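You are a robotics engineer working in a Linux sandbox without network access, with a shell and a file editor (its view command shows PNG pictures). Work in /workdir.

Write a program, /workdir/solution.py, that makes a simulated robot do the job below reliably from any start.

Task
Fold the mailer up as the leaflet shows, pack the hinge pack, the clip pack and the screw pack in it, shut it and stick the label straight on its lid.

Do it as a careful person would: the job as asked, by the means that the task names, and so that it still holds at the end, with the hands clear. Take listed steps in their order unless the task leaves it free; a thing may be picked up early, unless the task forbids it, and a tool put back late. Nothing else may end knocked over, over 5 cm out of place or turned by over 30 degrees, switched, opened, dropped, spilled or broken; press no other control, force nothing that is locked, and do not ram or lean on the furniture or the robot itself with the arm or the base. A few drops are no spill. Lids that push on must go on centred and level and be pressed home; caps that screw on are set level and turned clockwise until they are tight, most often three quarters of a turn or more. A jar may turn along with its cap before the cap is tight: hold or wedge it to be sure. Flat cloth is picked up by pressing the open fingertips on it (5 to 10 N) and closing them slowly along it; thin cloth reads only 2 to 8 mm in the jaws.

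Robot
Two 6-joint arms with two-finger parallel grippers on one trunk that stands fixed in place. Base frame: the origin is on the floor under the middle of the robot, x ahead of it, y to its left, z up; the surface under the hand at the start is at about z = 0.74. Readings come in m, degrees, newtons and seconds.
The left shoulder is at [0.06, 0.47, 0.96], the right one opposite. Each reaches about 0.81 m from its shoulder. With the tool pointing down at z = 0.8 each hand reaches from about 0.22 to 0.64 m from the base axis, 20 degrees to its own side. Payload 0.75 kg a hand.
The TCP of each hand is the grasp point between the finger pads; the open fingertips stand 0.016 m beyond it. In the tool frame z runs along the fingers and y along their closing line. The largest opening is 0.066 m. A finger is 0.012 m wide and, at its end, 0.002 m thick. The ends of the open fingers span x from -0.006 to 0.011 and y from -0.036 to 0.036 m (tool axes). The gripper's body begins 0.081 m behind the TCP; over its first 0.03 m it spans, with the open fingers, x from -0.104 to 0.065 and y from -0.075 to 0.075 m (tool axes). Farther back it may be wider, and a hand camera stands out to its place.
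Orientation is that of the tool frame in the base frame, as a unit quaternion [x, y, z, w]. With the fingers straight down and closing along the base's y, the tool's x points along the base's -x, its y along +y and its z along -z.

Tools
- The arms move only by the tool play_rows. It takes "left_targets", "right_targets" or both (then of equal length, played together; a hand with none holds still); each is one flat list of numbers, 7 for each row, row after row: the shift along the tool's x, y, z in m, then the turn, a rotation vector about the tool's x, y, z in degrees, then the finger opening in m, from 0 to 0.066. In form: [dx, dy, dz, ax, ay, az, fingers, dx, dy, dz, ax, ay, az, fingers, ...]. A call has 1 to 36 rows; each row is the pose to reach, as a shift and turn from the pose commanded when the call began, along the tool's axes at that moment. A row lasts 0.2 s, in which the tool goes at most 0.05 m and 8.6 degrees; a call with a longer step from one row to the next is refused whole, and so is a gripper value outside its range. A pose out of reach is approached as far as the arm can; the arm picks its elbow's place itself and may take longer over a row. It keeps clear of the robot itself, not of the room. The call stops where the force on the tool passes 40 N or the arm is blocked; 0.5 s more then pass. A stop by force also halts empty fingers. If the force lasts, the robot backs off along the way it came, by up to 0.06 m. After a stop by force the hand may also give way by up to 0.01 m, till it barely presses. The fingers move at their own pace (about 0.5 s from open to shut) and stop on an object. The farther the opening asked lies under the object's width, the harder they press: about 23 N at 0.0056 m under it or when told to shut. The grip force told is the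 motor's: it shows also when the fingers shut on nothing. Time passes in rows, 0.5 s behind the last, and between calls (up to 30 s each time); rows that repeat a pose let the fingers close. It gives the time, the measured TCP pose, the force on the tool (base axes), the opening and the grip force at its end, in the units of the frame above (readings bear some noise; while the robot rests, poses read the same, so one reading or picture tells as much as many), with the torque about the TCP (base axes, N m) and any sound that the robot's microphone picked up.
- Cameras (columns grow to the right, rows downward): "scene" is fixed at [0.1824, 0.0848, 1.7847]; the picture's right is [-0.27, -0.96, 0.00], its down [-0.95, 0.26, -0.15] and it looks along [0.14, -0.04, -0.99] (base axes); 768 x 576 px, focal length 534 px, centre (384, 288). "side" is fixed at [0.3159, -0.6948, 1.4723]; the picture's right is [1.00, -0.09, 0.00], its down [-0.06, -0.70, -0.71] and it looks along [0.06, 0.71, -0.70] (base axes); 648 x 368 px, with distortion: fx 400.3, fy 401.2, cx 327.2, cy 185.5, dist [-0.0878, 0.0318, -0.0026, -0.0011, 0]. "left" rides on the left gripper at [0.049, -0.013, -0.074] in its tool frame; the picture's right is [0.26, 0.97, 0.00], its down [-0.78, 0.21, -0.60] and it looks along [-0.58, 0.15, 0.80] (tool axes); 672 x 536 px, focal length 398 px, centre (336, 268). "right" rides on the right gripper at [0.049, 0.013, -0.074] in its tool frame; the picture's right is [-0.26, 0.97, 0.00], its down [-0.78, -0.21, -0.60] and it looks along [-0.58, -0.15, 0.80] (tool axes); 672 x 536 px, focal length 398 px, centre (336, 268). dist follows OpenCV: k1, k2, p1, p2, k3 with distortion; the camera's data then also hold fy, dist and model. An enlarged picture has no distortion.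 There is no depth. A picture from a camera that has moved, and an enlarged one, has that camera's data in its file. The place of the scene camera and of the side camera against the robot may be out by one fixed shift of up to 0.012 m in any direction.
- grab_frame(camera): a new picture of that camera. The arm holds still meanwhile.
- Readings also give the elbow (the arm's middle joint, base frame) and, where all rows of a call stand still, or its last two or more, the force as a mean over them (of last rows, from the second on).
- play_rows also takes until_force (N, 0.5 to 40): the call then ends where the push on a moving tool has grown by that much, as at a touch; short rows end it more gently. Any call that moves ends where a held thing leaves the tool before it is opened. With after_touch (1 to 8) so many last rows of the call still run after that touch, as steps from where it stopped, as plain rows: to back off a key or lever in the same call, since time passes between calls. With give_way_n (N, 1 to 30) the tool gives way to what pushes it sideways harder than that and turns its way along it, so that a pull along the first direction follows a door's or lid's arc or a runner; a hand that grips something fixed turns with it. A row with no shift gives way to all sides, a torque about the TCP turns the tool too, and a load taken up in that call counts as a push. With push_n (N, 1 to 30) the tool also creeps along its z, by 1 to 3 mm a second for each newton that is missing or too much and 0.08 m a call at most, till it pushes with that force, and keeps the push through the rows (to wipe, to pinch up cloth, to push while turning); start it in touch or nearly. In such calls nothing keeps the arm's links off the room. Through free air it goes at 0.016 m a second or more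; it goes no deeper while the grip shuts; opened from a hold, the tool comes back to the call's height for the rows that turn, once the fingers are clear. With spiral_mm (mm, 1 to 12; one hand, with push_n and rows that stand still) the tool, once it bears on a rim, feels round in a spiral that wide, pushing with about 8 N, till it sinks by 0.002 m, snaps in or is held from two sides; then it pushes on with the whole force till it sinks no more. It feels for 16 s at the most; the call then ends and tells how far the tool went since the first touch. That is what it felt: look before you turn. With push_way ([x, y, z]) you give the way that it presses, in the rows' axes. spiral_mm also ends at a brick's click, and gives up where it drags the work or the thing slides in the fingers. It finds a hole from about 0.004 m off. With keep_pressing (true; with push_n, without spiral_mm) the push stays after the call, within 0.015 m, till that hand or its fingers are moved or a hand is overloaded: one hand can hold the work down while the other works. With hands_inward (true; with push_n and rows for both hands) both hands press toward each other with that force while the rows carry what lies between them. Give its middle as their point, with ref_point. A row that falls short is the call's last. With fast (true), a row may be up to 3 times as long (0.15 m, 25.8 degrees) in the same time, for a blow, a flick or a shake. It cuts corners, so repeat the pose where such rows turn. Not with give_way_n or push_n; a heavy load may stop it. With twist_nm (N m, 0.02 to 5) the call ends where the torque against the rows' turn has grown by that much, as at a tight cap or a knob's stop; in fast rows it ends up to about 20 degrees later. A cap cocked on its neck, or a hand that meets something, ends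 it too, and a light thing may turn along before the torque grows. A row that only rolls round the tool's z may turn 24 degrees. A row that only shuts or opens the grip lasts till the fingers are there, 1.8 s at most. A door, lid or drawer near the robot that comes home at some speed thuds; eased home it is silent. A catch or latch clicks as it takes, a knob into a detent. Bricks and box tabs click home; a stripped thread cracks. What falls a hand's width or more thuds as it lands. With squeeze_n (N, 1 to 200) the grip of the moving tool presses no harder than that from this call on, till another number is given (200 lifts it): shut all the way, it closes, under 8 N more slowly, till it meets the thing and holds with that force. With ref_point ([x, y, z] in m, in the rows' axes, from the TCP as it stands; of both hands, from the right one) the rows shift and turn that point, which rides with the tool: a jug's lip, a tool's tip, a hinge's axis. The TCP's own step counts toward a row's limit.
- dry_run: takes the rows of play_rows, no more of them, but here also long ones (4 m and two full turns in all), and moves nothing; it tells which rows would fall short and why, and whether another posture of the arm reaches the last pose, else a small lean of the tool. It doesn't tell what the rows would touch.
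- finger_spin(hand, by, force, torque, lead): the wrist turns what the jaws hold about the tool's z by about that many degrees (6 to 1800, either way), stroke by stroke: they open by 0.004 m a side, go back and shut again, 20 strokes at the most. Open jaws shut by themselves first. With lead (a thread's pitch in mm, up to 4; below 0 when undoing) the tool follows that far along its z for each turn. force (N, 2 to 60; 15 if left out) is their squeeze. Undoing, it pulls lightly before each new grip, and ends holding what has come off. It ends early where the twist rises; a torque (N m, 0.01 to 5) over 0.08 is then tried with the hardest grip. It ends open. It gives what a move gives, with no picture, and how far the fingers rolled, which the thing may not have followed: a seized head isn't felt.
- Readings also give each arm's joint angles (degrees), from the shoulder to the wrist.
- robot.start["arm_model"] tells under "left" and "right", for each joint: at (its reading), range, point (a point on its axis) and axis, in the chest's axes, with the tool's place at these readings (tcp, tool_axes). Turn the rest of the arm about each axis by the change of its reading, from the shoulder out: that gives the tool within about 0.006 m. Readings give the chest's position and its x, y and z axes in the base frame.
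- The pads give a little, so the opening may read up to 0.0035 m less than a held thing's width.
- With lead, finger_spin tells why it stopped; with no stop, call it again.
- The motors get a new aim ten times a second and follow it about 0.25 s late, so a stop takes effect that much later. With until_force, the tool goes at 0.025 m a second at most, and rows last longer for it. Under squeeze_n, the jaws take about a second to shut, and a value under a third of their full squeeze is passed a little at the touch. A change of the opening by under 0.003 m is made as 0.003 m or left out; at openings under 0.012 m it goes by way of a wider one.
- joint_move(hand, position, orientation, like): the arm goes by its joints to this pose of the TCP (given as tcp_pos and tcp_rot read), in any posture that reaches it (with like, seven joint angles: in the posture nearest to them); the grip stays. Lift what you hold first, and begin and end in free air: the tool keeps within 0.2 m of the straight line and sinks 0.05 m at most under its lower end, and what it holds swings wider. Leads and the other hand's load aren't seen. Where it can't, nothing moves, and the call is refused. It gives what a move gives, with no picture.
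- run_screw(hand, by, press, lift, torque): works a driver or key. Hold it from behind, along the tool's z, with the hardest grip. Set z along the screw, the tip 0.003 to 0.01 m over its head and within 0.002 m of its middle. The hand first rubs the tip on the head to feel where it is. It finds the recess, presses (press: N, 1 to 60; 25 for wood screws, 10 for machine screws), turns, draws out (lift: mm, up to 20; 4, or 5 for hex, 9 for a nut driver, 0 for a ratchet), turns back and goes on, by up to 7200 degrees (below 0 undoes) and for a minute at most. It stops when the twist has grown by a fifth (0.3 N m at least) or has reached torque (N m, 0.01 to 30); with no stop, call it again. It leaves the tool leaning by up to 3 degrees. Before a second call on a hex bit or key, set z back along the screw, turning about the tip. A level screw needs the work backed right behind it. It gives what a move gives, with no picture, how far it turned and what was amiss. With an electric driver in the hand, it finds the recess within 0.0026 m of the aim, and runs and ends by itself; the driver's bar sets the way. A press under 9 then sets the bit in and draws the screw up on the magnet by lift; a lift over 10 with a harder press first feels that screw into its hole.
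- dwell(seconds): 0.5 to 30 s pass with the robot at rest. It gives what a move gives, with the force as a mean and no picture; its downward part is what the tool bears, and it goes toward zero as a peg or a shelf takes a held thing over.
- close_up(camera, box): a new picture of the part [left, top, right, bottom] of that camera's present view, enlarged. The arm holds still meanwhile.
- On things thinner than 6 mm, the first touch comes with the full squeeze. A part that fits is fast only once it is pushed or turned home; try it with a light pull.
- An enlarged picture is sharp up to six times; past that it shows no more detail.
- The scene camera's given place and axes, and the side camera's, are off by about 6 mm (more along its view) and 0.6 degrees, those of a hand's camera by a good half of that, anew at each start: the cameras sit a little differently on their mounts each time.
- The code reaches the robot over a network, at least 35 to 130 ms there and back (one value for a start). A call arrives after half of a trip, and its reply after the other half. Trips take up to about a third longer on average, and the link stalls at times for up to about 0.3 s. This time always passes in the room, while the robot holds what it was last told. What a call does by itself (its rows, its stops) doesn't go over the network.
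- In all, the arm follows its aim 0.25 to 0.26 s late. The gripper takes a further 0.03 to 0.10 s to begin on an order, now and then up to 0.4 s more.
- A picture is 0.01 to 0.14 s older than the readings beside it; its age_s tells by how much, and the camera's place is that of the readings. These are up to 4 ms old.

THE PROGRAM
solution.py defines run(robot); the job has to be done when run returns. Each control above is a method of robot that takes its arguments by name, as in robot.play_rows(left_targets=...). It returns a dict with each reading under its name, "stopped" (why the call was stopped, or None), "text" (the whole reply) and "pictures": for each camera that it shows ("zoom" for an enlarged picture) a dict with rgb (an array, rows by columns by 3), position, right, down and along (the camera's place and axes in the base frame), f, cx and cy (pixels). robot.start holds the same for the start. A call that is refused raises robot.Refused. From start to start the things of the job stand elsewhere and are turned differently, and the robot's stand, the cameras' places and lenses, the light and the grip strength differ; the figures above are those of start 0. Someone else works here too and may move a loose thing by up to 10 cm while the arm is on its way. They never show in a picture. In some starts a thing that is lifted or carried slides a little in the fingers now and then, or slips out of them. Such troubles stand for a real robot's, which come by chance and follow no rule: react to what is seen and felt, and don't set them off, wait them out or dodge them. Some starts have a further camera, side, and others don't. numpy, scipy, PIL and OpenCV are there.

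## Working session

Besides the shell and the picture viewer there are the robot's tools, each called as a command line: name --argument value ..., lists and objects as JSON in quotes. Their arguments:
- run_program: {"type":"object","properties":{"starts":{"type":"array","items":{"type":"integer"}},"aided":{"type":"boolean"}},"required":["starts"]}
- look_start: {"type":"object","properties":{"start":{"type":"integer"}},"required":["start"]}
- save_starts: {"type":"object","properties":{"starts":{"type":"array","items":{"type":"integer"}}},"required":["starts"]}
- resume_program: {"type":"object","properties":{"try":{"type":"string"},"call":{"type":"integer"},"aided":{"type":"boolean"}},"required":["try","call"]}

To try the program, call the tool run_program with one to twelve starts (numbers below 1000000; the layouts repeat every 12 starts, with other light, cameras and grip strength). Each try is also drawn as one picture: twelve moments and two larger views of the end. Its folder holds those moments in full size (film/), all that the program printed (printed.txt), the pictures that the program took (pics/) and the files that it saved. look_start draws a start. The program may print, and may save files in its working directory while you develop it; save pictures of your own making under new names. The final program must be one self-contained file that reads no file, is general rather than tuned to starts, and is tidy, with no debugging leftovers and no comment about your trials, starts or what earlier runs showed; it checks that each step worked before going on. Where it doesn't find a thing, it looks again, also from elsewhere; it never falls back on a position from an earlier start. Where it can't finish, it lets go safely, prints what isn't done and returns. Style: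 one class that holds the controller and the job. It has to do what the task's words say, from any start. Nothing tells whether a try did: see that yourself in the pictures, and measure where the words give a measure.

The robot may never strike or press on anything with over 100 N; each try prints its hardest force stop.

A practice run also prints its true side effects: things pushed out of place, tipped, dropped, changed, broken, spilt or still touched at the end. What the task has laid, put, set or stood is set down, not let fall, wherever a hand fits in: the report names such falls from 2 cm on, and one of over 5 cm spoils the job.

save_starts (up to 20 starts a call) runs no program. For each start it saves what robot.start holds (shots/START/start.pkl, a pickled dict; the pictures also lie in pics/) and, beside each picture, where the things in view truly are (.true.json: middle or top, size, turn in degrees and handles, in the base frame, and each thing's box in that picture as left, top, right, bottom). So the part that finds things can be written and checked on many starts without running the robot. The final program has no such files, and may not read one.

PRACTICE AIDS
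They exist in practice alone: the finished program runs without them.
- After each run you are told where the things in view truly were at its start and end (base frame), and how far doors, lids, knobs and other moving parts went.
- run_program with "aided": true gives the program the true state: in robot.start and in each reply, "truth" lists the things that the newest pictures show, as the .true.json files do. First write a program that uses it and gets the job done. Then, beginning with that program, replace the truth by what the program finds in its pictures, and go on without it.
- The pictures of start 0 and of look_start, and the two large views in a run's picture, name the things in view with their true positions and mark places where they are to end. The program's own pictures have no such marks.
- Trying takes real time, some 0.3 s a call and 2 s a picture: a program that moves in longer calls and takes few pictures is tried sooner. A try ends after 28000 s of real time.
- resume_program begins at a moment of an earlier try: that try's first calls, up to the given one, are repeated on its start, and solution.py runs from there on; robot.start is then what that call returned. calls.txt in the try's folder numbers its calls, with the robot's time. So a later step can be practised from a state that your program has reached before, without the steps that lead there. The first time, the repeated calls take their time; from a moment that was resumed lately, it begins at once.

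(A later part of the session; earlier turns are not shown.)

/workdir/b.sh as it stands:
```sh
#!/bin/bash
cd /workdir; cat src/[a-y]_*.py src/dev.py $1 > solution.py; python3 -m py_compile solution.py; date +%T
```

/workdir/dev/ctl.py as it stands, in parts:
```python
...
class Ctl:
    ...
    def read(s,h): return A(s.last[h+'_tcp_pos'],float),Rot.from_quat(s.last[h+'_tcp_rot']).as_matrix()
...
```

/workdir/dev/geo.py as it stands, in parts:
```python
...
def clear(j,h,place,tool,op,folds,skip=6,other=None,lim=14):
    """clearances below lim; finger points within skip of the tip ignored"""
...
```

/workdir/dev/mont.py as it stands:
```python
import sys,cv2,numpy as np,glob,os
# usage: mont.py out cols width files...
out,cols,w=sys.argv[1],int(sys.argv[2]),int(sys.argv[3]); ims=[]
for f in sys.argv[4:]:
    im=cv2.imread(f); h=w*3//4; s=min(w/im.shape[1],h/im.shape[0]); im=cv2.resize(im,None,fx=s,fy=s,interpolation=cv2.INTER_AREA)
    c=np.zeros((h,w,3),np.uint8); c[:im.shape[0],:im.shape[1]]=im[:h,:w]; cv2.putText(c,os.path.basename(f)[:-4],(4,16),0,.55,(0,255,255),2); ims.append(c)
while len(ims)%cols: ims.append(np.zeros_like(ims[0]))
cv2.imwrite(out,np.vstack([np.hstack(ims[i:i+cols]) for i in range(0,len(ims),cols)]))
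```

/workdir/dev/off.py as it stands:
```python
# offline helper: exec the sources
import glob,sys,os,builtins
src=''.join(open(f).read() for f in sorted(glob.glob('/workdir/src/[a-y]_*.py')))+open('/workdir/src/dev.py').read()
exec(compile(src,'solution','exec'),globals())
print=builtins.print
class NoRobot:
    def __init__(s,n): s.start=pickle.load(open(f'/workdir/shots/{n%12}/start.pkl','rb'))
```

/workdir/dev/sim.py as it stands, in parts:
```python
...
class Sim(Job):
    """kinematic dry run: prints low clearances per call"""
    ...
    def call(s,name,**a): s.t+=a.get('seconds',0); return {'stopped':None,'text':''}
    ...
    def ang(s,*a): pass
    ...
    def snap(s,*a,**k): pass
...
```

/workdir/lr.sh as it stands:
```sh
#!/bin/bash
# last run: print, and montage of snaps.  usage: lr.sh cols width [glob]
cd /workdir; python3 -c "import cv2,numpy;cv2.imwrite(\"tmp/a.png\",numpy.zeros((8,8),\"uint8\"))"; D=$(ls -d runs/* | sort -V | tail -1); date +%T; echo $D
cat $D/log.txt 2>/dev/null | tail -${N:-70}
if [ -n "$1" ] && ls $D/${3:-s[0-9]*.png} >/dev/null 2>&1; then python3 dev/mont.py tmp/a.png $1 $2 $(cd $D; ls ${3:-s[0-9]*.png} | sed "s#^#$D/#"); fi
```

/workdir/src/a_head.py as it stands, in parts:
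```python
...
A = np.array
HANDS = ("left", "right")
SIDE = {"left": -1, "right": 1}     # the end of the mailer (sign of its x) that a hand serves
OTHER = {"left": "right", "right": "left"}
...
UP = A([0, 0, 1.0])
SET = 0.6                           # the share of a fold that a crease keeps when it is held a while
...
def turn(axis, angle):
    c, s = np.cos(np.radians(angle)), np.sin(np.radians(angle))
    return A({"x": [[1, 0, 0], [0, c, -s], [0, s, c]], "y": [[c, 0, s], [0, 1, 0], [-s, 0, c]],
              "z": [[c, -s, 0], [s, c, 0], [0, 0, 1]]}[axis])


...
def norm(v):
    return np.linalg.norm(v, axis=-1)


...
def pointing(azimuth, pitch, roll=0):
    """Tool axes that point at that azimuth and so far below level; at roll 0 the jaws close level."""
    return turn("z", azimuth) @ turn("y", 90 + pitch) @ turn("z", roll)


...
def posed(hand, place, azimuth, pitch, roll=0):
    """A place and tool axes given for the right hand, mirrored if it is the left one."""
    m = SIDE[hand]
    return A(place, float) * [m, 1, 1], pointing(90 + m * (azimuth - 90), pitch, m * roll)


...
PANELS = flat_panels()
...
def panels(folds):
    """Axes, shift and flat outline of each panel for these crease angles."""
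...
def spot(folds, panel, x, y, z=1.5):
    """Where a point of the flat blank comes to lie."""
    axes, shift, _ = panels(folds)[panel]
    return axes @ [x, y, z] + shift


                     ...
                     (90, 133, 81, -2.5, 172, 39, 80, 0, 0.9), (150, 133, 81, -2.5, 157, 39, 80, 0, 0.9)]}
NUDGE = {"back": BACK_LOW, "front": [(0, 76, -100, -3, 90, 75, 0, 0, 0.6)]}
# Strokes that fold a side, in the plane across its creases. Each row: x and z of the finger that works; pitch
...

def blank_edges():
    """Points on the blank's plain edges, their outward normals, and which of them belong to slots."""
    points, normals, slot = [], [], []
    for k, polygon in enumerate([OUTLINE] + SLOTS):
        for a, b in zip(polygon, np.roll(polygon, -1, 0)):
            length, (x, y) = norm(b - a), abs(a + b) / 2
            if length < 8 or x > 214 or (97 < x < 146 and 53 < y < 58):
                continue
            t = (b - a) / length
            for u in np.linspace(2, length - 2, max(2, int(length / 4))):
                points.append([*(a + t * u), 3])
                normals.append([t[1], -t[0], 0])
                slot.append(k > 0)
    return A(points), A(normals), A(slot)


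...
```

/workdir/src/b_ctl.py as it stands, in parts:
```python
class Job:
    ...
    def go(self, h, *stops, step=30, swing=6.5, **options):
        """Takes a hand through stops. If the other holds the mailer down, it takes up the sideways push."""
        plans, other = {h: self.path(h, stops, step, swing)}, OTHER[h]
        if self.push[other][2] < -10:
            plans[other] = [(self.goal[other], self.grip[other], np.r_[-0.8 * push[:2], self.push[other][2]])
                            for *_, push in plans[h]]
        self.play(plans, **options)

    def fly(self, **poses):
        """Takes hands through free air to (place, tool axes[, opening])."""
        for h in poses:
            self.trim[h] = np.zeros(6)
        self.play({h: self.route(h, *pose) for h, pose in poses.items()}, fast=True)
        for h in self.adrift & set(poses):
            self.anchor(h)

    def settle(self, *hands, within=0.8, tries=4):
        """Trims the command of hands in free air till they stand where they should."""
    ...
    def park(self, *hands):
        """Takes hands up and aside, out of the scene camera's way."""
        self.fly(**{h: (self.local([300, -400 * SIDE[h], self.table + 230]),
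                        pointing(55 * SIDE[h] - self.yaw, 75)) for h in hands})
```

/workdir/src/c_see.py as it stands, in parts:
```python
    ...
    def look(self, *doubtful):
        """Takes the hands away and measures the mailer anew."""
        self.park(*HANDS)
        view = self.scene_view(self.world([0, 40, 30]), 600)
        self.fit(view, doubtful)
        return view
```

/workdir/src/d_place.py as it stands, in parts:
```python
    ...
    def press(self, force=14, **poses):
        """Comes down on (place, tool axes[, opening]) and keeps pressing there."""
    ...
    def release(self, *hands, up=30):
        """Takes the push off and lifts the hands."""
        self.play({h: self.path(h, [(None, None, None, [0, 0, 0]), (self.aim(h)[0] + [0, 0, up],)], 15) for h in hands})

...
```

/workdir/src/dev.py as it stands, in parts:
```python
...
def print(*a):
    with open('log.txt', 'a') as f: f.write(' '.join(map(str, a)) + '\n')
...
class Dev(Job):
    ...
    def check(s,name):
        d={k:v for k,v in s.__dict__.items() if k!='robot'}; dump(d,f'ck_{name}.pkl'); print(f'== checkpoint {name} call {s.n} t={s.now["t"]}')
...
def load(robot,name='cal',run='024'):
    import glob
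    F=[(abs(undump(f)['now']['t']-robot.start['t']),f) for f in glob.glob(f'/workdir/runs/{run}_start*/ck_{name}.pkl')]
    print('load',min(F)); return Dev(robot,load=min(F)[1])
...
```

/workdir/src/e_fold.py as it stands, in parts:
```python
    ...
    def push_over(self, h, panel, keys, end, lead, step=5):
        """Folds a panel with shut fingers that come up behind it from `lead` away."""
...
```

```bash
cd /workdir; cat > tmp/g3.py <<'E'
exec(open('/workdir/dev/geo.py').read())
F={k:90. for k in list(PANELS)[1:] if k not in('lid','tuck')}
for s_,u in ((187,246),(183,244)):
 for lid,tuck in ((0,66),(30,66),(45,66),(50,66),(51,80),(52,95),(53,110),(53,115),(60,110),(66,110),(70,110),(73,108)):
    f={**F,'lid':lid,'tuck':tuck}; a,b=spot(f,'lid',0,s_,0),spot(f,'tuck',0,u,0); d=a-b; tip=spot(f,'tuck',0,260.5,0)
    n1=panels(f)['lid'][0][:,2]; n2=panels(f)['tuck'][0][:,2]
    Fn=107*np.clip((tuck-66)/44,0,1)/(u-213); Fl=(114-Fn*(u-213+104*np.cos(np.radians(tuck))))/(s_-109)
    print(lid,tuck,a[1:].round(),b[1:].round(),'op',norm(d).round(1),'pitch',(90-np.degrees(np.arctan2(d[2],d[1]))).round(),'tip',tip[1:].round(),'F',(Fn*n2+Fl*n1)[1:].round(1))
E
python3 tmp/g3.py
```

```text
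0 66 [ 56. 134.] [ 24. 175.] op 51.3 pitch 143.0 tip [ 11. 181.] F [-1.5  0. ]
30 66 [ 16. 125.] [-31. 145.] op 51.3 pitch 113.0 tip [-45. 143.] F [-1.3 -0.7]
45 66 [ -0. 113.] [-51. 120.] op 51.3 pitch 98.0 tip [-64. 114.] F [-1. -1.]
50 66 [ -5. 108.] [-56. 110.] op 51.3 pitch 93.0 tip [-69. 104.] F [-0.9 -1.1]
51 80 [ -6. 107.] [-53. 101.] op 47.3 pitch 84.0 tip [-64.  92.] F [ 0.2 -1.4]
52 95 [ -7. 106.] [-47.  94.] op 42.4 pitch 74.0 tip [-55.  82.] F [ 1.3 -1.8]
53 110 [ -7. 105.] [-40.  88.] op 36.7 pitch 63.0 tip [-44.  74.] F [ 2.2 -2.2]
53 115 [ -7. 105.] [-37.  87.] op 34.7 pitch 60.0 tip [-40.  73.] F [ 2.  -2.2]
60 110 [-13.  97.] [-43.  76.] op 36.7 pitch 56.0 tip [-46.  62.] F [ 2.4 -1.9]
66 110 [-17.  90.] [-45.  66.] op 36.7 pitch 50.0 tip [-46.  52.] F [ 2.6 -1.7]
70 110 [-19.  85.] [-45.  59.] op 36.7 pitch 46.0 tip [-45.  45.] F [ 2.7 -1.5]
73 108 [-20.  81.] [-46.  54.] op 37.5 pitch 44.0 tip [-46.  39.] F [ 2.7 -1.3]
0 66 [ 56. 130.] [ 26. 174.] op 52.8 pitch 146.0 tip [ 11. 181.] F [-1.5  0. ]
30 66 [ 18. 121.] [-29. 145.] op 52.8 pitch 116.0 tip [-45. 143.] F [-1.3 -0.8]
45 66 [  3. 110.] [-49. 120.] op 52.8 pitch 101.0 tip [-64. 114.] F [-1.1 -1.1]
50 66 [ -2. 105.] [-54. 111.] op 52.8 pitch 96.0 tip [-69. 104.] F [-1.  -1.2]
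51 80 [ -3. 104.] [-51. 103.] op 48.7 pitch 88.0 tip [-64.  92.] F [ 0.2 -1.5]
52 95 [ -3. 103.] [-46.  95.] op 43.4 pitch 80.0 tip [-55.  82.] F [ 1.4 -1.9]
53 110 [ -4. 102.] [-40.  90.] op 37.5 pitch 71.0 tip [-44.  74.] F [ 2.2 -2.4]
53 115 [ -4. 102.] [-37.  89.] op 35.3 pitch 68.0 tip [-40.  73.] F [ 2.1 -2.4]
60 110 [-9. 95.] [-43.  78.] op 37.5 pitch 64.0 tip [-46.  62.] F [ 2.5 -2.1]
66 110 [-13.  88.] [-45.  68.] op 37.5 pitch 58.0 tip [-46.  52.] F [ 2.7 -1.8]
70 110 [-15.  83.] [-45.  61.] op 37.5 pitch 54.0 tip [-45.  45.] F [ 2.9 -1.6]
73 108 [-16.  80.] [-46.  56.] op 38.3 pitch 52.0 tip [-46.  39.] F [ 2.8 -1.5]
```

```bash
cd /workdir; python3 - <<'E'
p='src/a_head.py'; s=open(p).read()
s=s.replace('''NUDGE = {''','''WING = [(0, 123, 170, -3, 208, 22, 180, 0, 1.8), (30, 123, 170, -2.5, 200, 22, 180, 0, 1.8),
        (90, 123, 170, -2.5, 180, 22, 180, 0, 1.8), (145, 123, 170, -2.5, 160, 22, 180, 0, 1.8),
        (170, 123, 170, -2.5, 149, 22, 180, 0, 1.8)]
NUDGE = {''')
s=s.replace('''

def blank_edges''','''# The stroke that shuts the lid, with the far finger on the lid and the near one on the tuck flap. Each row: the
# lid's angle; y of the far finger, as on the flat blank; pitch and opening of the hand; the push along y and z.
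SHUT = [(-7, 196, 97, 66, 0, 0), (15, 196, 97, 66, -1.3, -0.4), (42, 196, 97, 66, -1, -0.9), (48, 183, 97, 62, 0, -2),
        (50, 183, 96, 53, -1, -1.2), (51, 183, 88, 48, 0.2, -1.5), (52, 183, 80, 43, 1.4, -1.9),
        (53, 183, 69, 36, 2.2, -2.4), (60, 183, 62, 36, 2.5, -2.1), (68, 183, 55, 36, 2.8, -1.8),
        (71, 183, 68, 58, -0.5, -2), (80, 185, 75, 58, -0.3, -3), (91, 188, 78, 58, 0, -8)]


def blank_edges''')
open(p,'w').write(s)
E
cat > src/g_shut.py <<'E'

    # ------------------------------------------------------------------ the lid
    def hold_wall(self, h):
        """Holds the tray by two fingertips on its side wall, so that it can't turn."""
        self.press(20, **{h: (*posed(h, (95.5, -10, 58.5), 180, 68, 180), 60)})

    def crease_tuck(self, h, angle):
        """Clamps the tuck flap by its corner and turns it about its crease."""
        def stop(angle, opening, back=0):
            axes, shift, _ = panels({**self.folds, "tuck": angle})["tuck"]
            place, tool = posed(h, (52, 238, 1.5), 208, 0, -90)
            return axes @ (place - back * tool[:, 2]) + shift, axes @ tool, opening

        start, rest = self.folds["tuck"], SET * angle
        self.fly(**{h: stop(start, 36, 60)})
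        self.go(h, stop(start, 36), step=20)
        self.settle(h, within=1.5)
        self.go(h, stop(start, 0), (None,), squeeze_n=12)
        self.ang('clamped')
        self.go(h, *[(*stop(a, 0), [0, 0.8, 0]) for a in np.linspace(start, angle, 20)[1:]])
        self.call("dwell", seconds=4)
        self.snap('tuck', at=(0, 30, 120))
        self.go(h, *[(*stop(a, 0), 0 * UP) for a in np.linspace(angle, rest, 8)[1:]])
        self.go(h, stop(rest, 26), (None,), stop(rest, 26, 60))
        self.folds["tuck"] = rest

    def fold_wing(self, h, angle):
        self.push_over(h, ("wing", SIDE[h]), WING, angle, 14, 7)

    def shut_stops(self, h):
        stops = []
        for lid, y, pitch, opening, push_y, push_z in SHUT:
            tool = pointing(90, pitch, 90 * SIDE[h])
            far = spot({**self.folds, "lid": lid}, "lid", 20 * SIDE[h], y, 0)
            stops.append((far - opening / 2 * tool[:, 1] * np.sign(tool[1, 1]), tool, opening, A([0, push_y, push_z])))
        return stops

    def shut_lid(self, h):
        """Tips the lid forward, pinches the tuck flap in as it nears the front wall and presses the lid home."""
        stops = self.shut_stops(h)
        self.fly(**{h: (stops[0][0] + 55 * UP, *stops[0][1:3])})
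        self.go(h, stops[0], step=20)
        for stop in stops[1:]:
            self.go(h, stop, step=6, squeeze_n=12)
            self.ang()
        self.call("dwell", seconds=8)
        self.snap('shut')
        self.release(h, up=50)
E
cat > tmp/s5.py <<'E'
exec(open('/workdir/dev/sim.py').read())
F={k:90. for k in list(PANELS)[1:] if k not in('lid','tuck') and k[0]!='wing'}
s=Sim(380,F); s.origin[1]=40; s.lim=12
s.hold_wall('right'); s.crease_tuck('left',118); print('--'); s.fold_wing('left',165); s.release('right'); s.park(*HANDS); print('--')
s.hold_wall('left'); s.fold_wing('right',165); s.release('left'); s.park(*HANDS); print('--')
for h in HANDS:
  o=(*posed(OTHER[h],(95.5,-10,58.5),180,68,180),60)
  for flip in (0,180):
    print(h,flip)
    for k,st in zip(SHUT,s.shut_stops(h)):
        tau=np.interp(k[0],[50,51,52,53,68,90],[66,80,95,110,110,88])
        c,q=clear(s,h,st[0],st[1]@turn('z',flip),st[2],{**s.folds,'lid':max(0,k[0]),'tuck':tau},other=o,skip=0); print('  ',k[0],None if q is None else q.round(),c)
E
python3 tmp/s5.py
```

```text
fly<press:837<hold_wall:1214 r:wingR=4.6(f+63,14/14) [ 47.  30.  93.  22.  43. 123.]
press:838<hold_wall:1214<<module>:4 r:wingR=-1.4(f+75,2/2) [ 47.  32.  93.  23.  40. 121.]
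press:840<hold_wall:1214<<module>:4 r:wingR=-1.4(f+75,1/6) [ 47.  33.  94.  24.  39. 120.]
go<crease_tuck:1227<<module>:4 l:tuck=-0.2(f-15,1/2) [ 27.  25. 103.  80.  53.  63.] [ 47.  33.  94.  24.  39. 120.]
go<crease_tuck:1229<<module>:4 l:tuck=-1.3(f-24,1/19) l:wingL=11.5(f+75,19/19) [  35.   44.  122.  151.   91. -108.] [ 47.  33.  94.  24.  39. 120.]
--
go<swing:936<fold:957 l:lid=9.5(f-15,27/27) [ 37.  27. 125. 146.  43.  17.] [ 47.  33.  94.  24.  39. 120.]
go<fold:962<fold:18 l:lid=9.5(f-15,1/11) [ 21.  31. 116.  94.  61.  36.] [ 47.  33.  94.  24.  39. 120.]
release:850<<module>:4 r:tuck=-0.6(cam,6/7) r:wingR=-1.4(f+75,1/7) [ 47.  30.  93.  22.  43. 123.]
--
fly<press:837<hold_wall:1214 l:tuck=9.5(cam,14/14) l:wingL=8.7(f-15,14/14) [ 39.  22. 107.  27.  40. 110.]
press:838<hold_wall:1214<<module>:5 l:tuck=-0.6(cam,2/2) l:wingL=8.7(f-15,1/2) [ 39.  24. 108.  29.  37. 107.]
press:840<hold_wall:1214<<module>:5 l:tuck=0.4(cam,1/6) l:wingL=8.7(f-15,1/6) [ 39.  25. 108.  30.  36. 106.]
fly<push_over:973<fold_wing:1237 r:feeder=5.9(d405,10/10) [16. 52. 64. 65. 90. 61.]
go<push_over:974<fold_wing:1237 r:feeder=0.0(d405,1/4) [23. 53. 68. 69. 83. 59.] [ 39.  25. 108.  30.  36. 106.]
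go<swing:936<fold:957 r:feeder=0.0(d405,5/27) r:lid=9.5(f+15,27/27) [ 47.  32. 112. 156.  34.  15.] [ 39.  25. 108.  30.  36. 106.]
go<fold:962<fold:18 r:lid=9.5(f+15,1/11) [ 32.  35. 107. 100.  54.  41.] [ 39.  25. 108.  30.  36. 106.]
go<back_off:1010<push_over:977 r:feeder=1.6(d405,2/4) [ 23.  27. 114.  92.  60.  42.] [ 39.  25. 108.  30.  36. 106.]
release:850<<module>:5 l:tuck=-0.6(cam,6/7) l:wingL=8.7(f-15,1/7) [ 39.  22. 107.  27.  40. 110.]
--
left 0
   -7 [ 47.  46.  48.   5.  90. 137.] {'lid': (10.6, 'f-0'), 'tuck': (7.6, 'f+30')}
   15 [ 50.  40.  59.   5.  85. 139.] {'lid': (0.0, 'f-0'), 'tuck': (7.6, 'f-15')}
   42 [ 53.  36.  70.   6.  78. 141.] {'lid': (0.0, 'f-0'), 'tuck': (12.1, 'f+0')}
   48 [ 52.  38.  71.   6.  76. 141.] {'lid': (-0.0, 'f-0'), 'tuck': (3.6, 'f+0')}
   50 [ 52.  38.  71.   5.  75. 141.] {'lid': (-0.0, 'f-0'), 'tuck': (-0.2, 'f+0')}
   51 [ 55.  35.  77.  -2.  67. 146.] {'lid': (0.0, 'f-0'), 'tuck': (-0.6, 'f+0')}
   52 [ 58.  33.  83. -10.  60. 152.] {'lid': (-0.0, 'f-0'), 'tuck': (-0.1, 'f+0')}
   53 [ 62.  31.  89. -24.  52. 165.] {'lid': (0.0, 'f-0'), 'tuck': (-1.4, 'f+0'), 'hand': (13.7, 'cam')}
   60 None {'lid': (0.0, 'f-0'), 'tuck': (-1.4, 'f+0'), 'hand': (12.0, 'cam'), 'REACH': (-99, '')}
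   68 [  68.   32.   97.  -47.   47. -170.] {'front': (9.4, 'f+3'), 'lid': (-0.0, 'f-0'), 'tuck': (-1.5, 'f+0'), 'joint': (4.9, 5)}
   71 [ 64.  32.  94. -27.  48. 171.] {'lid': (0.0, 'f-0'), 'hand': (13.5, 'cam'), 'joint': (3.7, 5)}
   80 [ 62.  33.  91. -17.  50. 163.] {'lid': (0.0, 'f-0'), 'hand': (12.2, 'cam')}
   91 [ 62.  34.  91. -14.  50. 160.] {'lid': (-0.0, 'f-0'), 'hand': (13.9, 'cam')}
left 180
   -7 [ 47.  47.  47.   5.  91. -43.] {'lid': (10.6, 'f+0'), 'tuck': (7.6, 'f-30')}
   15 [ 50.  41.  58.   5.  85. -41.] {'lid': (0.0, 'f+0'), 'tuck': (7.6, 'f+15')}
   42 [ 53.  37.  70.   6.  78. -38.] {'lid': (0.0, 'f+0'), 'tuck': (12.1, 'f-0')}
   48 [ 53.  38.  70.   6.  76. -39.] {'lid': (-0.0, 'f+0'), 'tuck': (3.6, 'f-0'), 'hand': (3.5, 'd405')}
   50 [ 53.  38.  70.   5.  75. -39.] {'lid': (-0.0, 'f+0'), 'tuck': (-0.2, 'f-0'), 'hand': (1.0, 'd405')}
   51 [ 55.  35.  76.  -2.  67. -34.] {'lid': (0.0, 'f+0'), 'tuck': (-0.6, 'f-0'), 'hand': (-0.8, 'd405')}
   52 [ 58.  33.  82. -10.  60. -28.] {'lid': (-0.0, 'f+0'), 'tuck': (-0.1, 'f-0'), 'hand': (-4.9, 'd405')}
   53 [ 62.  31.  88. -23.  52. -15.] {'lid': (0.0, 'f+0'), 'tuck': (-1.4, 'f-0'), 'hand': (-6.9, 'd405')}
   60 [ 65.  31.  93. -35.  49.  -4.] {'lid': (0.0, 'f+0'), 'tuck': (-1.4, 'f-0'), 'hand': (2.5, 'd405')}
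   68 [ 68.  32.  97. -47.  47.  10.] {'front': (9.4, 'f-3'), 'lid': (-0.0, 'f+0'), 'tuck': (-1.5, 'f-0'), 'hand': (13.0, 'd405')}
   71 [ 64.  32.  93. -27.  49.  -9.] {'lid': (0.0, 'f+0'), 'hand': (9.6, 'd405')}
   80 [ 62.  33.  90. -17.  51. -17.] {'lid': (0.0, 'f+0'), 'hand': (3.5, 'd405')}
   91 [ 62.  35.  90. -14.  50. -20.] {'lid': (-0.0, 'f+0'), 'hand': (3.2, 'd405')}
right 0
   -7 None {'lid': (10.6, 'f+0'), 'tuck': (7.6, 'f-30'), 'REACH': (-99, '')}
   15 None {'lid': (0.0, 'f+0'), 'tuck': (7.6, 'f+15'), 'REACH': (-99, '')}
   42 [ 58.  54.  37.   6.  93. 148.] {'lid': (0.0, 'f+0'), 'tuck': (12.1, 'f-0')}
   48 [ 57.  56.  37.   6.  91. 147.] {'lid': (-0.0, 'f+0'), 'tuck': (3.6, 'f-0')}
   50 [ 57.  56.  38.   5.  90. 147.] {'lid': (-0.0, 'f+0'), 'tuck': (-0.2, 'f-0')}
   51 [ 60.  50.  48.  -2.  80. 150.] {'lid': (0.0, 'f+0'), 'tuck': (-0.6, 'f-0')}
   52 [ 62.  47.  56.  -9.  72. 155.] {'lid': (-0.0, 'f+0'), 'tuck': (-0.1, 'f-0')}
   53 [ 66.  44.  64. -21.  64. 164.] {'lid': (0.0, 'f+0'), 'tuck': (-1.4, 'f-0'), 'hand': (13.7, 'cam')}
   60 [ 68.  44.  70. -30.  59. 173.] {'lid': (0.0, 'f+0'), 'tuck': (-1.4, 'f-0'), 'hand': (12.0, 'cam'), 'joint': (2.5, 5)}
   68 None {'front': (9.4, 'f-3'), 'lid': (-0.0, 'f+0'), 'tuck': (-1.5, 'f-0'), 'REACH': (-99, '')}
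   71 [ 68.  44.  70. -24.  60. 169.] {'lid': (0.0, 'f+0'), 'hand': (13.5, 'cam'), 'joint': (6.0, 5)}
   80 [ 66.  46.  67. -16.  62. 163.] {'lid': (0.0, 'f+0'), 'hand': (12.2, 'cam')}
   91 [ 66.  47.  66. -12.  62. 161.] {'lid': (-0.0, 'f+0'), 'hand': (13.9, 'cam')}
right 180
   -7 None {'lid': (10.6, 'f-0'), 'tuck': (7.6, 'f+30'), 'REACH': (-99, '')}
   15 None {'lid': (0.0, 'f-0'), 'tuck': (7.6, 'f-15'), 'REACH': (-99, '')}
   42 [ 58.  56.  34.   6.  94. -32.] {'lid': (0.0, 'f-0'), 'tuck': (12.1, 'f+0')}
   48 [ 57.  57.  35.   6.  92. -33.] {'lid': (-0.0, 'f-0'), 'tuck': (3.6, 'f+0'), 'hand': (3.5, 'd405')}
   50 [ 57.  57.  35.   5.  91. -33.] {'lid': (-0.0, 'f-0'), 'tuck': (-0.2, 'f+0'), 'hand': (1.0, 'd405')}
   51 [ 60.  51.  47.  -2.  81. -30.] {'lid': (0.0, 'f-0'), 'tuck': (-0.6, 'f+0'), 'hand': (-0.8, 'd405')}
   52 [ 62.  48.  55.  -9.  73. -25.] {'lid': (-0.0, 'f-0'), 'tuck': (-0.1, 'f+0'), 'hand': (-4.9, 'd405')}
   53 [ 66.  45.  63. -21.  65. -16.] {'lid': (0.0, 'f-0'), 'tuck': (-1.4, 'f+0'), 'hand': (-6.9, 'd405')}
   60 [ 69.  44.  69. -30.  60.  -8.] {'lid': (0.0, 'f-0'), 'tuck': (-1.4, 'f+0'), 'hand': (2.5, 'd405')}
   68 [ 71.  45.  73. -40.  57.   2.] {'front': (9.4, 'f+3'), 'lid': (-0.0, 'f-0'), 'tuck': (-1.5, 'f+0'), 'hand': (13.0, 'd405')}
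   71 [ 68.  45.  69. -24.  60. -11.] {'lid': (0.0, 'f-0'), 'hand': (9.6, 'd405')}
   80 [ 66.  46.  66. -15.  63. -17.] {'lid': (0.0, 'f-0'), 'hand': (3.5, 'd405')}
   91 [ 66.  48.  65. -12.  63. -19.] {'lid': (-0.0, 'f-0'), 'hand': (3.2, 'd405')}
```

```bash
cd /workdir; sed -i 's/posed(h, (95.5, -10, 58.5), 180, 68, 180), 60)/posed(h, (95.5, -20, 58.5), 180, 54, 180), 46)/; s/tool = pointing(90, pitch, 90 \* SIDE\[h\])/tool = turn("y", 14 * SIDE[h]) @ pointing(90, pitch, -90 * SIDE[h])/; s/"lid", 20 \* SIDE\[h\]/"lid", 22 * SIDE[h]/' src/g_shut.py
python3 - <<'E'
p='/workdir/src/a_head.py'; s=open(p).read()
a=s.index('WING = '); b=s.index('NUDGE = ')
s=s[:a]+s[a:b].replace('22, 180, 0','22, -90, 0')+s[b:]
open(p,'w').write(s)
p='/workdir/tmp/s5.py'; s=open(p).read()
s=s.replace("(95.5,-10,58.5),180,68,180),60","(95.5,-20,58.5),180,54,180),46").replace("for flip in (0,180)","for flip in (0,)")
open(p,'w').write(s)
E
python3 tmp/s5.py
```

```text
press:840<hold_wall:1214<<module>:4 r:wingR=10.0(rail,1/6) [ 44.  31. 105.  57.  30.  87.]
go<crease_tuck:1227<<module>:4 l:tuck=-0.2(f-15,1/2) [ 27.  25. 103.  80.  53.  63.] [ 44.  31. 105.  57.  30.  87.]
go<crease_tuck:1229<<module>:4 l:tuck=-1.3(f-24,1/19) l:wingL=11.5(f+75,19/19) [  35.   44.  122.  151.   91. -108.] [ 44.  31. 105.  57.  30.  87.]
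--
go<swing:936<fold:957 l:lid=9.8(f+15,27/27) [ 37.  26. 125. 146.  43. 107.] [ 44.  31. 105.  57.  30.  87.]
go<fold:962<fold:18 l:lid=9.8(f+15,1/11) [ 21.  30. 116.  94.  61. 126.] [ 44.  31. 105.  57.  30.  87.]
release:850<<module>:4 r:wingR=10.0(rail,1/7) [ 44.  27. 104.  51.  33.  93.]
--
go<swing:936<fold:957 r:lid=9.8(f-15,27/27) [ 47.  32. 112. 156.  34. 105.] [ 35.  24. 117.  64.  33.  71.]
go<fold:962<fold:18 r:lid=9.8(f-15,1/11) [ 32.  34. 107. 100.  54. 131.] [ 35.  24. 117.  64.  33.  71.]
--
left 0
   -7 [ 43.  37.  66.  16.  73. -52.] {'lid': (10.6, 'f+0'), 'tuck': (7.4, 'f-33')}
   15 [ 46.  32.  75.  16.  68. -50.] {'lid': (-0.3, 'f+0'), 'tuck': (7.2, 'f+12')}
   42 [ 49.  29.  85.  16.  62. -49.] {'lid': (-0.8, 'f+0'), 'tuck': (10.9, 'f-0')}
   48 [ 48.  31.  85.  17.  60. -50.] {'lid': (-0.9, 'f+0'), 'tuck': (2.3, 'f-0')}
   50 [ 49.  31.  85.  16.  59. -50.] {'lid': (-0.9, 'f+0'), 'tuck': (-1.4, 'f-0')}
   51 [ 51.  28.  90.   9.  50. -44.] {'lid': (-0.9, 'f+0'), 'tuck': (-1.4, 'f-0')}
   52 [ 54.  26.  95.  -0.  41. -34.] {'lid': (-0.9, 'f+0'), 'tuck': (-0.6, 'f-0')}
   53 [ 59.  25. 101. -20.  33. -14.] {'lid': (-1.0, 'f+0'), 'tuck': (-1.5, 'f-0')}
   60 [ 62.  26. 104. -39.  30.   6.] {'lid': (-1.0, 'f+0'), 'tuck': (-1.5, 'f-0')}
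   68 [ 66.  28. 107. -58.  31.  28.] {'front': (8.8, 'f-3'), 'lid': (-1.1, 'f+0'), 'tuck': (-1.5, 'f-0')}
   71 [ 62.  26. 105. -27.  29.  -4.] {'lid': (-1.1, 'f+0')}
   80 [ 59.  27. 103. -11.  31. -20.] {'lid': (-1.2, 'f+0')}
   91 [ 58.  29. 102.  -6.  31. -26.] {'lid': (-1.2, 'f+0')}
right 0
   -7 [ 49.  54.  34.  14.  86. -42.] {'lid': (10.6, 'f-0'), 'tuck': (7.4, 'f+33')}
   15 [ 52.  46.  49.  14.  78. -42.] {'lid': (-0.3, 'f-0'), 'tuck': (7.2, 'f-12')}
   42 [ 55.  42.  62.  15.  70. -41.] {'lid': (-0.8, 'f-0'), 'tuck': (10.9, 'f+0')}
   48 [ 54.  43.  62.  15.  68. -41.] {'lid': (-0.9, 'f-0'), 'tuck': (2.3, 'f+0')}
   50 [ 54.  43.  62.  14.  67. -41.] {'lid': (-0.9, 'f-0'), 'tuck': (-1.4, 'f+0')}
   51 [ 57.  40.  69.   7.  58. -36.] {'lid': (-0.9, 'f-0'), 'tuck': (-1.4, 'f+0')}
   52 [ 60.  38.  74.  -2.  51. -28.] {'lid': (-0.9, 'f-0'), 'tuck': (-0.6, 'f+0')}
   53 [ 63.  36.  80. -19.  43. -13.] {'lid': (-1.0, 'f-0'), 'tuck': (-1.5, 'f+0')}
   60 [ 67.  37.  84. -33.  40.   2.] {'lid': (-1.0, 'f-0'), 'tuck': (-1.5, 'f+0')}
   68 [ 70.  38.  87. -47.  40.  17.] {'front': (8.8, 'f+3'), 'lid': (-1.1, 'f-0'), 'tuck': (-1.5, 'f+0')}
   71 [ 66.  37.  84. -23.  39.  -5.] {'lid': (-1.1, 'f-0')}
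   80 [ 64.  38.  82. -11.  41. -17.] {'lid': (-1.2, 'f-0')}
   91 [ 63.  39.  82.  -7.  41. -21.] {'lid': (-1.2, 'f-0')}
```

```bash
cd /workdir; cat > dev/e28.py <<'E'
def main(robot):
    j=load(robot,'packed','065'); s=self=j
    j.hold_wall('left'); j.ang('held')
    j.fold_wing('right',162); j.snap('wingR',at=(0,30,80))
    j.release('left',up=50); j.park('left')
    j.hold_wall('right'); j.check('wingR')
    j.trace=1; j.crease_tuck('left',116); j.trace=0; j.snap('tucked',at=(0,30,80)); j.check('tuck')
    j.fold_wing('left',162); j.snap('wingL',at=(0,30,80)); j.check('wingL')
    j.trace=1; j.shut_lid('left'); j.trace=0; j.ang('let go')
    j.release('right',up=50); j.folds.update(lid=90,tuck=88)
    j.look(); j.check('shut')
E
./b.sh dev/e28.py
```

```text
10:02:37
```

resume_program --try "065_start4" --call 545 --aided true

```text
start 4: the program ran to its end; ended at 800 s after 8 calls; force stops 0; side effects: none; picture: runs/066_start4/film.png
truly, at the start (base frame, m): mailer middle [0.445, 0.052, 0.741], turned 132.0 degrees; hinge pack middle [0.326, 0.297, 0.748], turned 48.0 degrees; mailer inside top [0.442, 0.049, 0.743], turned 132.0 degrees; clip pack middle [0.466, 0.257, 0.748], turned -32.0 degrees; screw pack middle [0.52, 0.369, 0.748], turned -151.0 degrees; label middle [0.499, -0.4, 0.815], turned -89.0 degrees; mailer right inner wall middle [0.32, 0.191, 0.741], turned to 0.0 degrees (shut 90.0, open 0.0); mailer right wall top middle [0.34, 0.169, 0.741], turned to 0.0 degrees (shut 90.0, open 0.0); mailer lid middle [0.324, -0.056, 0.741], turned to -0.0 degrees (shut 90.0, open 0.0); mailer right outer wall middle [0.361, 0.146, 0.741], turned to -0.0 degrees (shut 90.0, open 0.0); mailer back wall middle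 [0.384, -0.002, 0.741], turned to -0.0 degrees (shut 90.0, open 0.0); mailer right front ear middle [0.425, 0.194, 0.741], turned to -0.0 degrees (shut 90.0, open 0.0); mailer left lid wing middle [0.395, -0.136, 0.741], turned to 0.0 degrees (shut 90.0, open 0.0); mailer tuck flap middle [0.268, -0.107, 0.741], turned to -0.0 degrees (shut 90.0, open 0.0); mailer left back ear middle [0.464, -0.09, 0.741], turned to 0.0 degrees (shut 90.0, open 0.0); mailer right lid wing middle [0.252, 0.023, 0.741], turned to 0.0 degrees (shut 90.0, open 0.0)
truly, at the end (base frame, m): mailer middle [0.381, 0.046, 0.741], turned -91.0 degrees; hinge pack middle [0.386, -0.001, 0.751], turned 2.0 degrees; mailer inside top [0.385, 0.046, 0.743], turned -91.0 degrees; clip pack middle [0.389, 0.098, 0.751], turned 180.0 degrees; screw pack middle [0.384, 0.05, 0.751], turned 179.0 degrees; label middle [0.499, -0.4, 0.815], turned -89.0 degrees; mailer left outer wall middle [0.382, 0.145, 0.769], turned to 89.6 degrees (shut 90.0, open 0.0); mailer left inner wall middle [0.382, 0.138, 0.771], turned to 98.4 degrees (shut 90.0, open 0.0); mailer left wall top middle [0.382, 0.142, 0.797], turned to 80.8 degrees (shut 90.0, open 0.0); mailer left lid wing middle [0.434, 0.152, 0.85], turned to 10.0 degrees (shut 90.0, open 0.0); mailer front wall middle [0.326, 0.047, 0.769], turned to 89.4 degrees (shut 90.0, open 0.0); mailer back wall middle [0.435, 0.046, 0.769], turned to 89.4 degrees (shut 90.0, open 0.0); mailer lid middle [0.436, 0.046, 0.849], turned to -0.1 degrees (shut 90.0, open 0.0); mailer tuck flap middle [0.437, 0.046, 0.925], turned to 0.1 degrees (shut 90.0, open 0.0); mailer right inner wall middle [0.38, -0.045, 0.771], turned to 98.7 degrees (shut 90.0, open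 0.0); mailer right wall top middle [0.379, -0.049, 0.797], turned to 80.5 degrees (shut 90.0, open 0.0)
truly, parts that move: mailer right inner wall turns from 90 (shut) to 0 (open) degrees: 0 at the start, 0 to 98.7 on the way, 98.7 at the end; mailer right wall top turns from 90 (shut) to 0 (open) degrees: 0 at the start, 0 to 80.5 on the way, 80.5 at the end; mailer lid turns from 90 (shut) to 0 (open) degrees: -0 at the start, -0.1 to -0 on the way, -0.1 at the end; mailer right outer wall turns from 90 (shut) to 0 (open) degrees: -0 at the start, -0 to 89.6 on the way, 89.6 at the end; mailer back wall turns from 90 (shut) to 0 (open) degrees: -0 at the start, -0 to 89.4 on the way, 89.4 at the end; mailer right front ear turns from 90 (shut) to 0 (open) degrees: -0 at the start, -0 to -0 on the way, -0 at the end; mailer left lid wing turns from 90 (shut) to 0 (open) degrees: 0 at the start, 0 to 10 on the way, 10 at the end; mailer tuck flap turns from 90 (shut) to 0 (open) degrees: -0 at the start, -0 to 0.1 on the way, 0.1 at the end
```

```bash
cd /workdir; cat > flt.sh <<'E'
#!/bin/bash
sed -E 's/ [LR](be|fe|ow)=(89|90|91)//g; s/ [LR]iw=(98|99)//g; s/ [LR]wt=(80|81)//g; s/ (bw|fw)=(88|89|90)//g' | cut -c1-${W:-200}
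E
chmod +x flt.sh; N=90 ./lr.sh 3 600 | ./flt.sh
```

```text
10:04:35
runs/066_start4
load (0.10000000000002274, '/workdir/runs/065_start4/ck_packed.pkl')
Traceback (most recent call last):
  File "solution.py", line 1324, in run
    try: main(robot)
         ~~~~^^^^^^^
  File "solution.py", line 1357, in main
    j.hold_wall('left'); j.ang('held')
    ~~~~~~~~~~~^^^^^^^^
  File "solution.py", line 1214, in hold_wall
    self.press(20, **{h: (*posed(h, (95.5, -20, 58.5), 180, 54, 180), 46)})
    ~~~~~~~~~~^^^^^^^^^^^^^^^^^^^^^^^^^^^^^^^^^^^^^^^^^^^^^^^^^^^^^^^^^^^^^
  File "solution.py", line 845, in press
    self.play({h: self.path(h, [(self.aim(h)[0] + [0, 0, depth],)]) for h, depth in sunk.items()})
    ~~~~~~~~~^^^^^^^^^^^^^^^^^^^^^^^^^^^^^^^^^^^^^^^^^^^^^^^^^^^^^^^^^^^^^^^^^^^^^^^^^^^^^^^^^^^^^
  File "solution.py", line 1297, in play
    try: super().play(plans,*a,**k)
         ~~~~~~~~~~~~^^^^^^^^^^^^^^
  File "solution.py", line 503, in play
    raise Trouble(reply["stopped"] or "a hand fell short of its way")
<run_path>.Trouble: a hand fell short of its way
```

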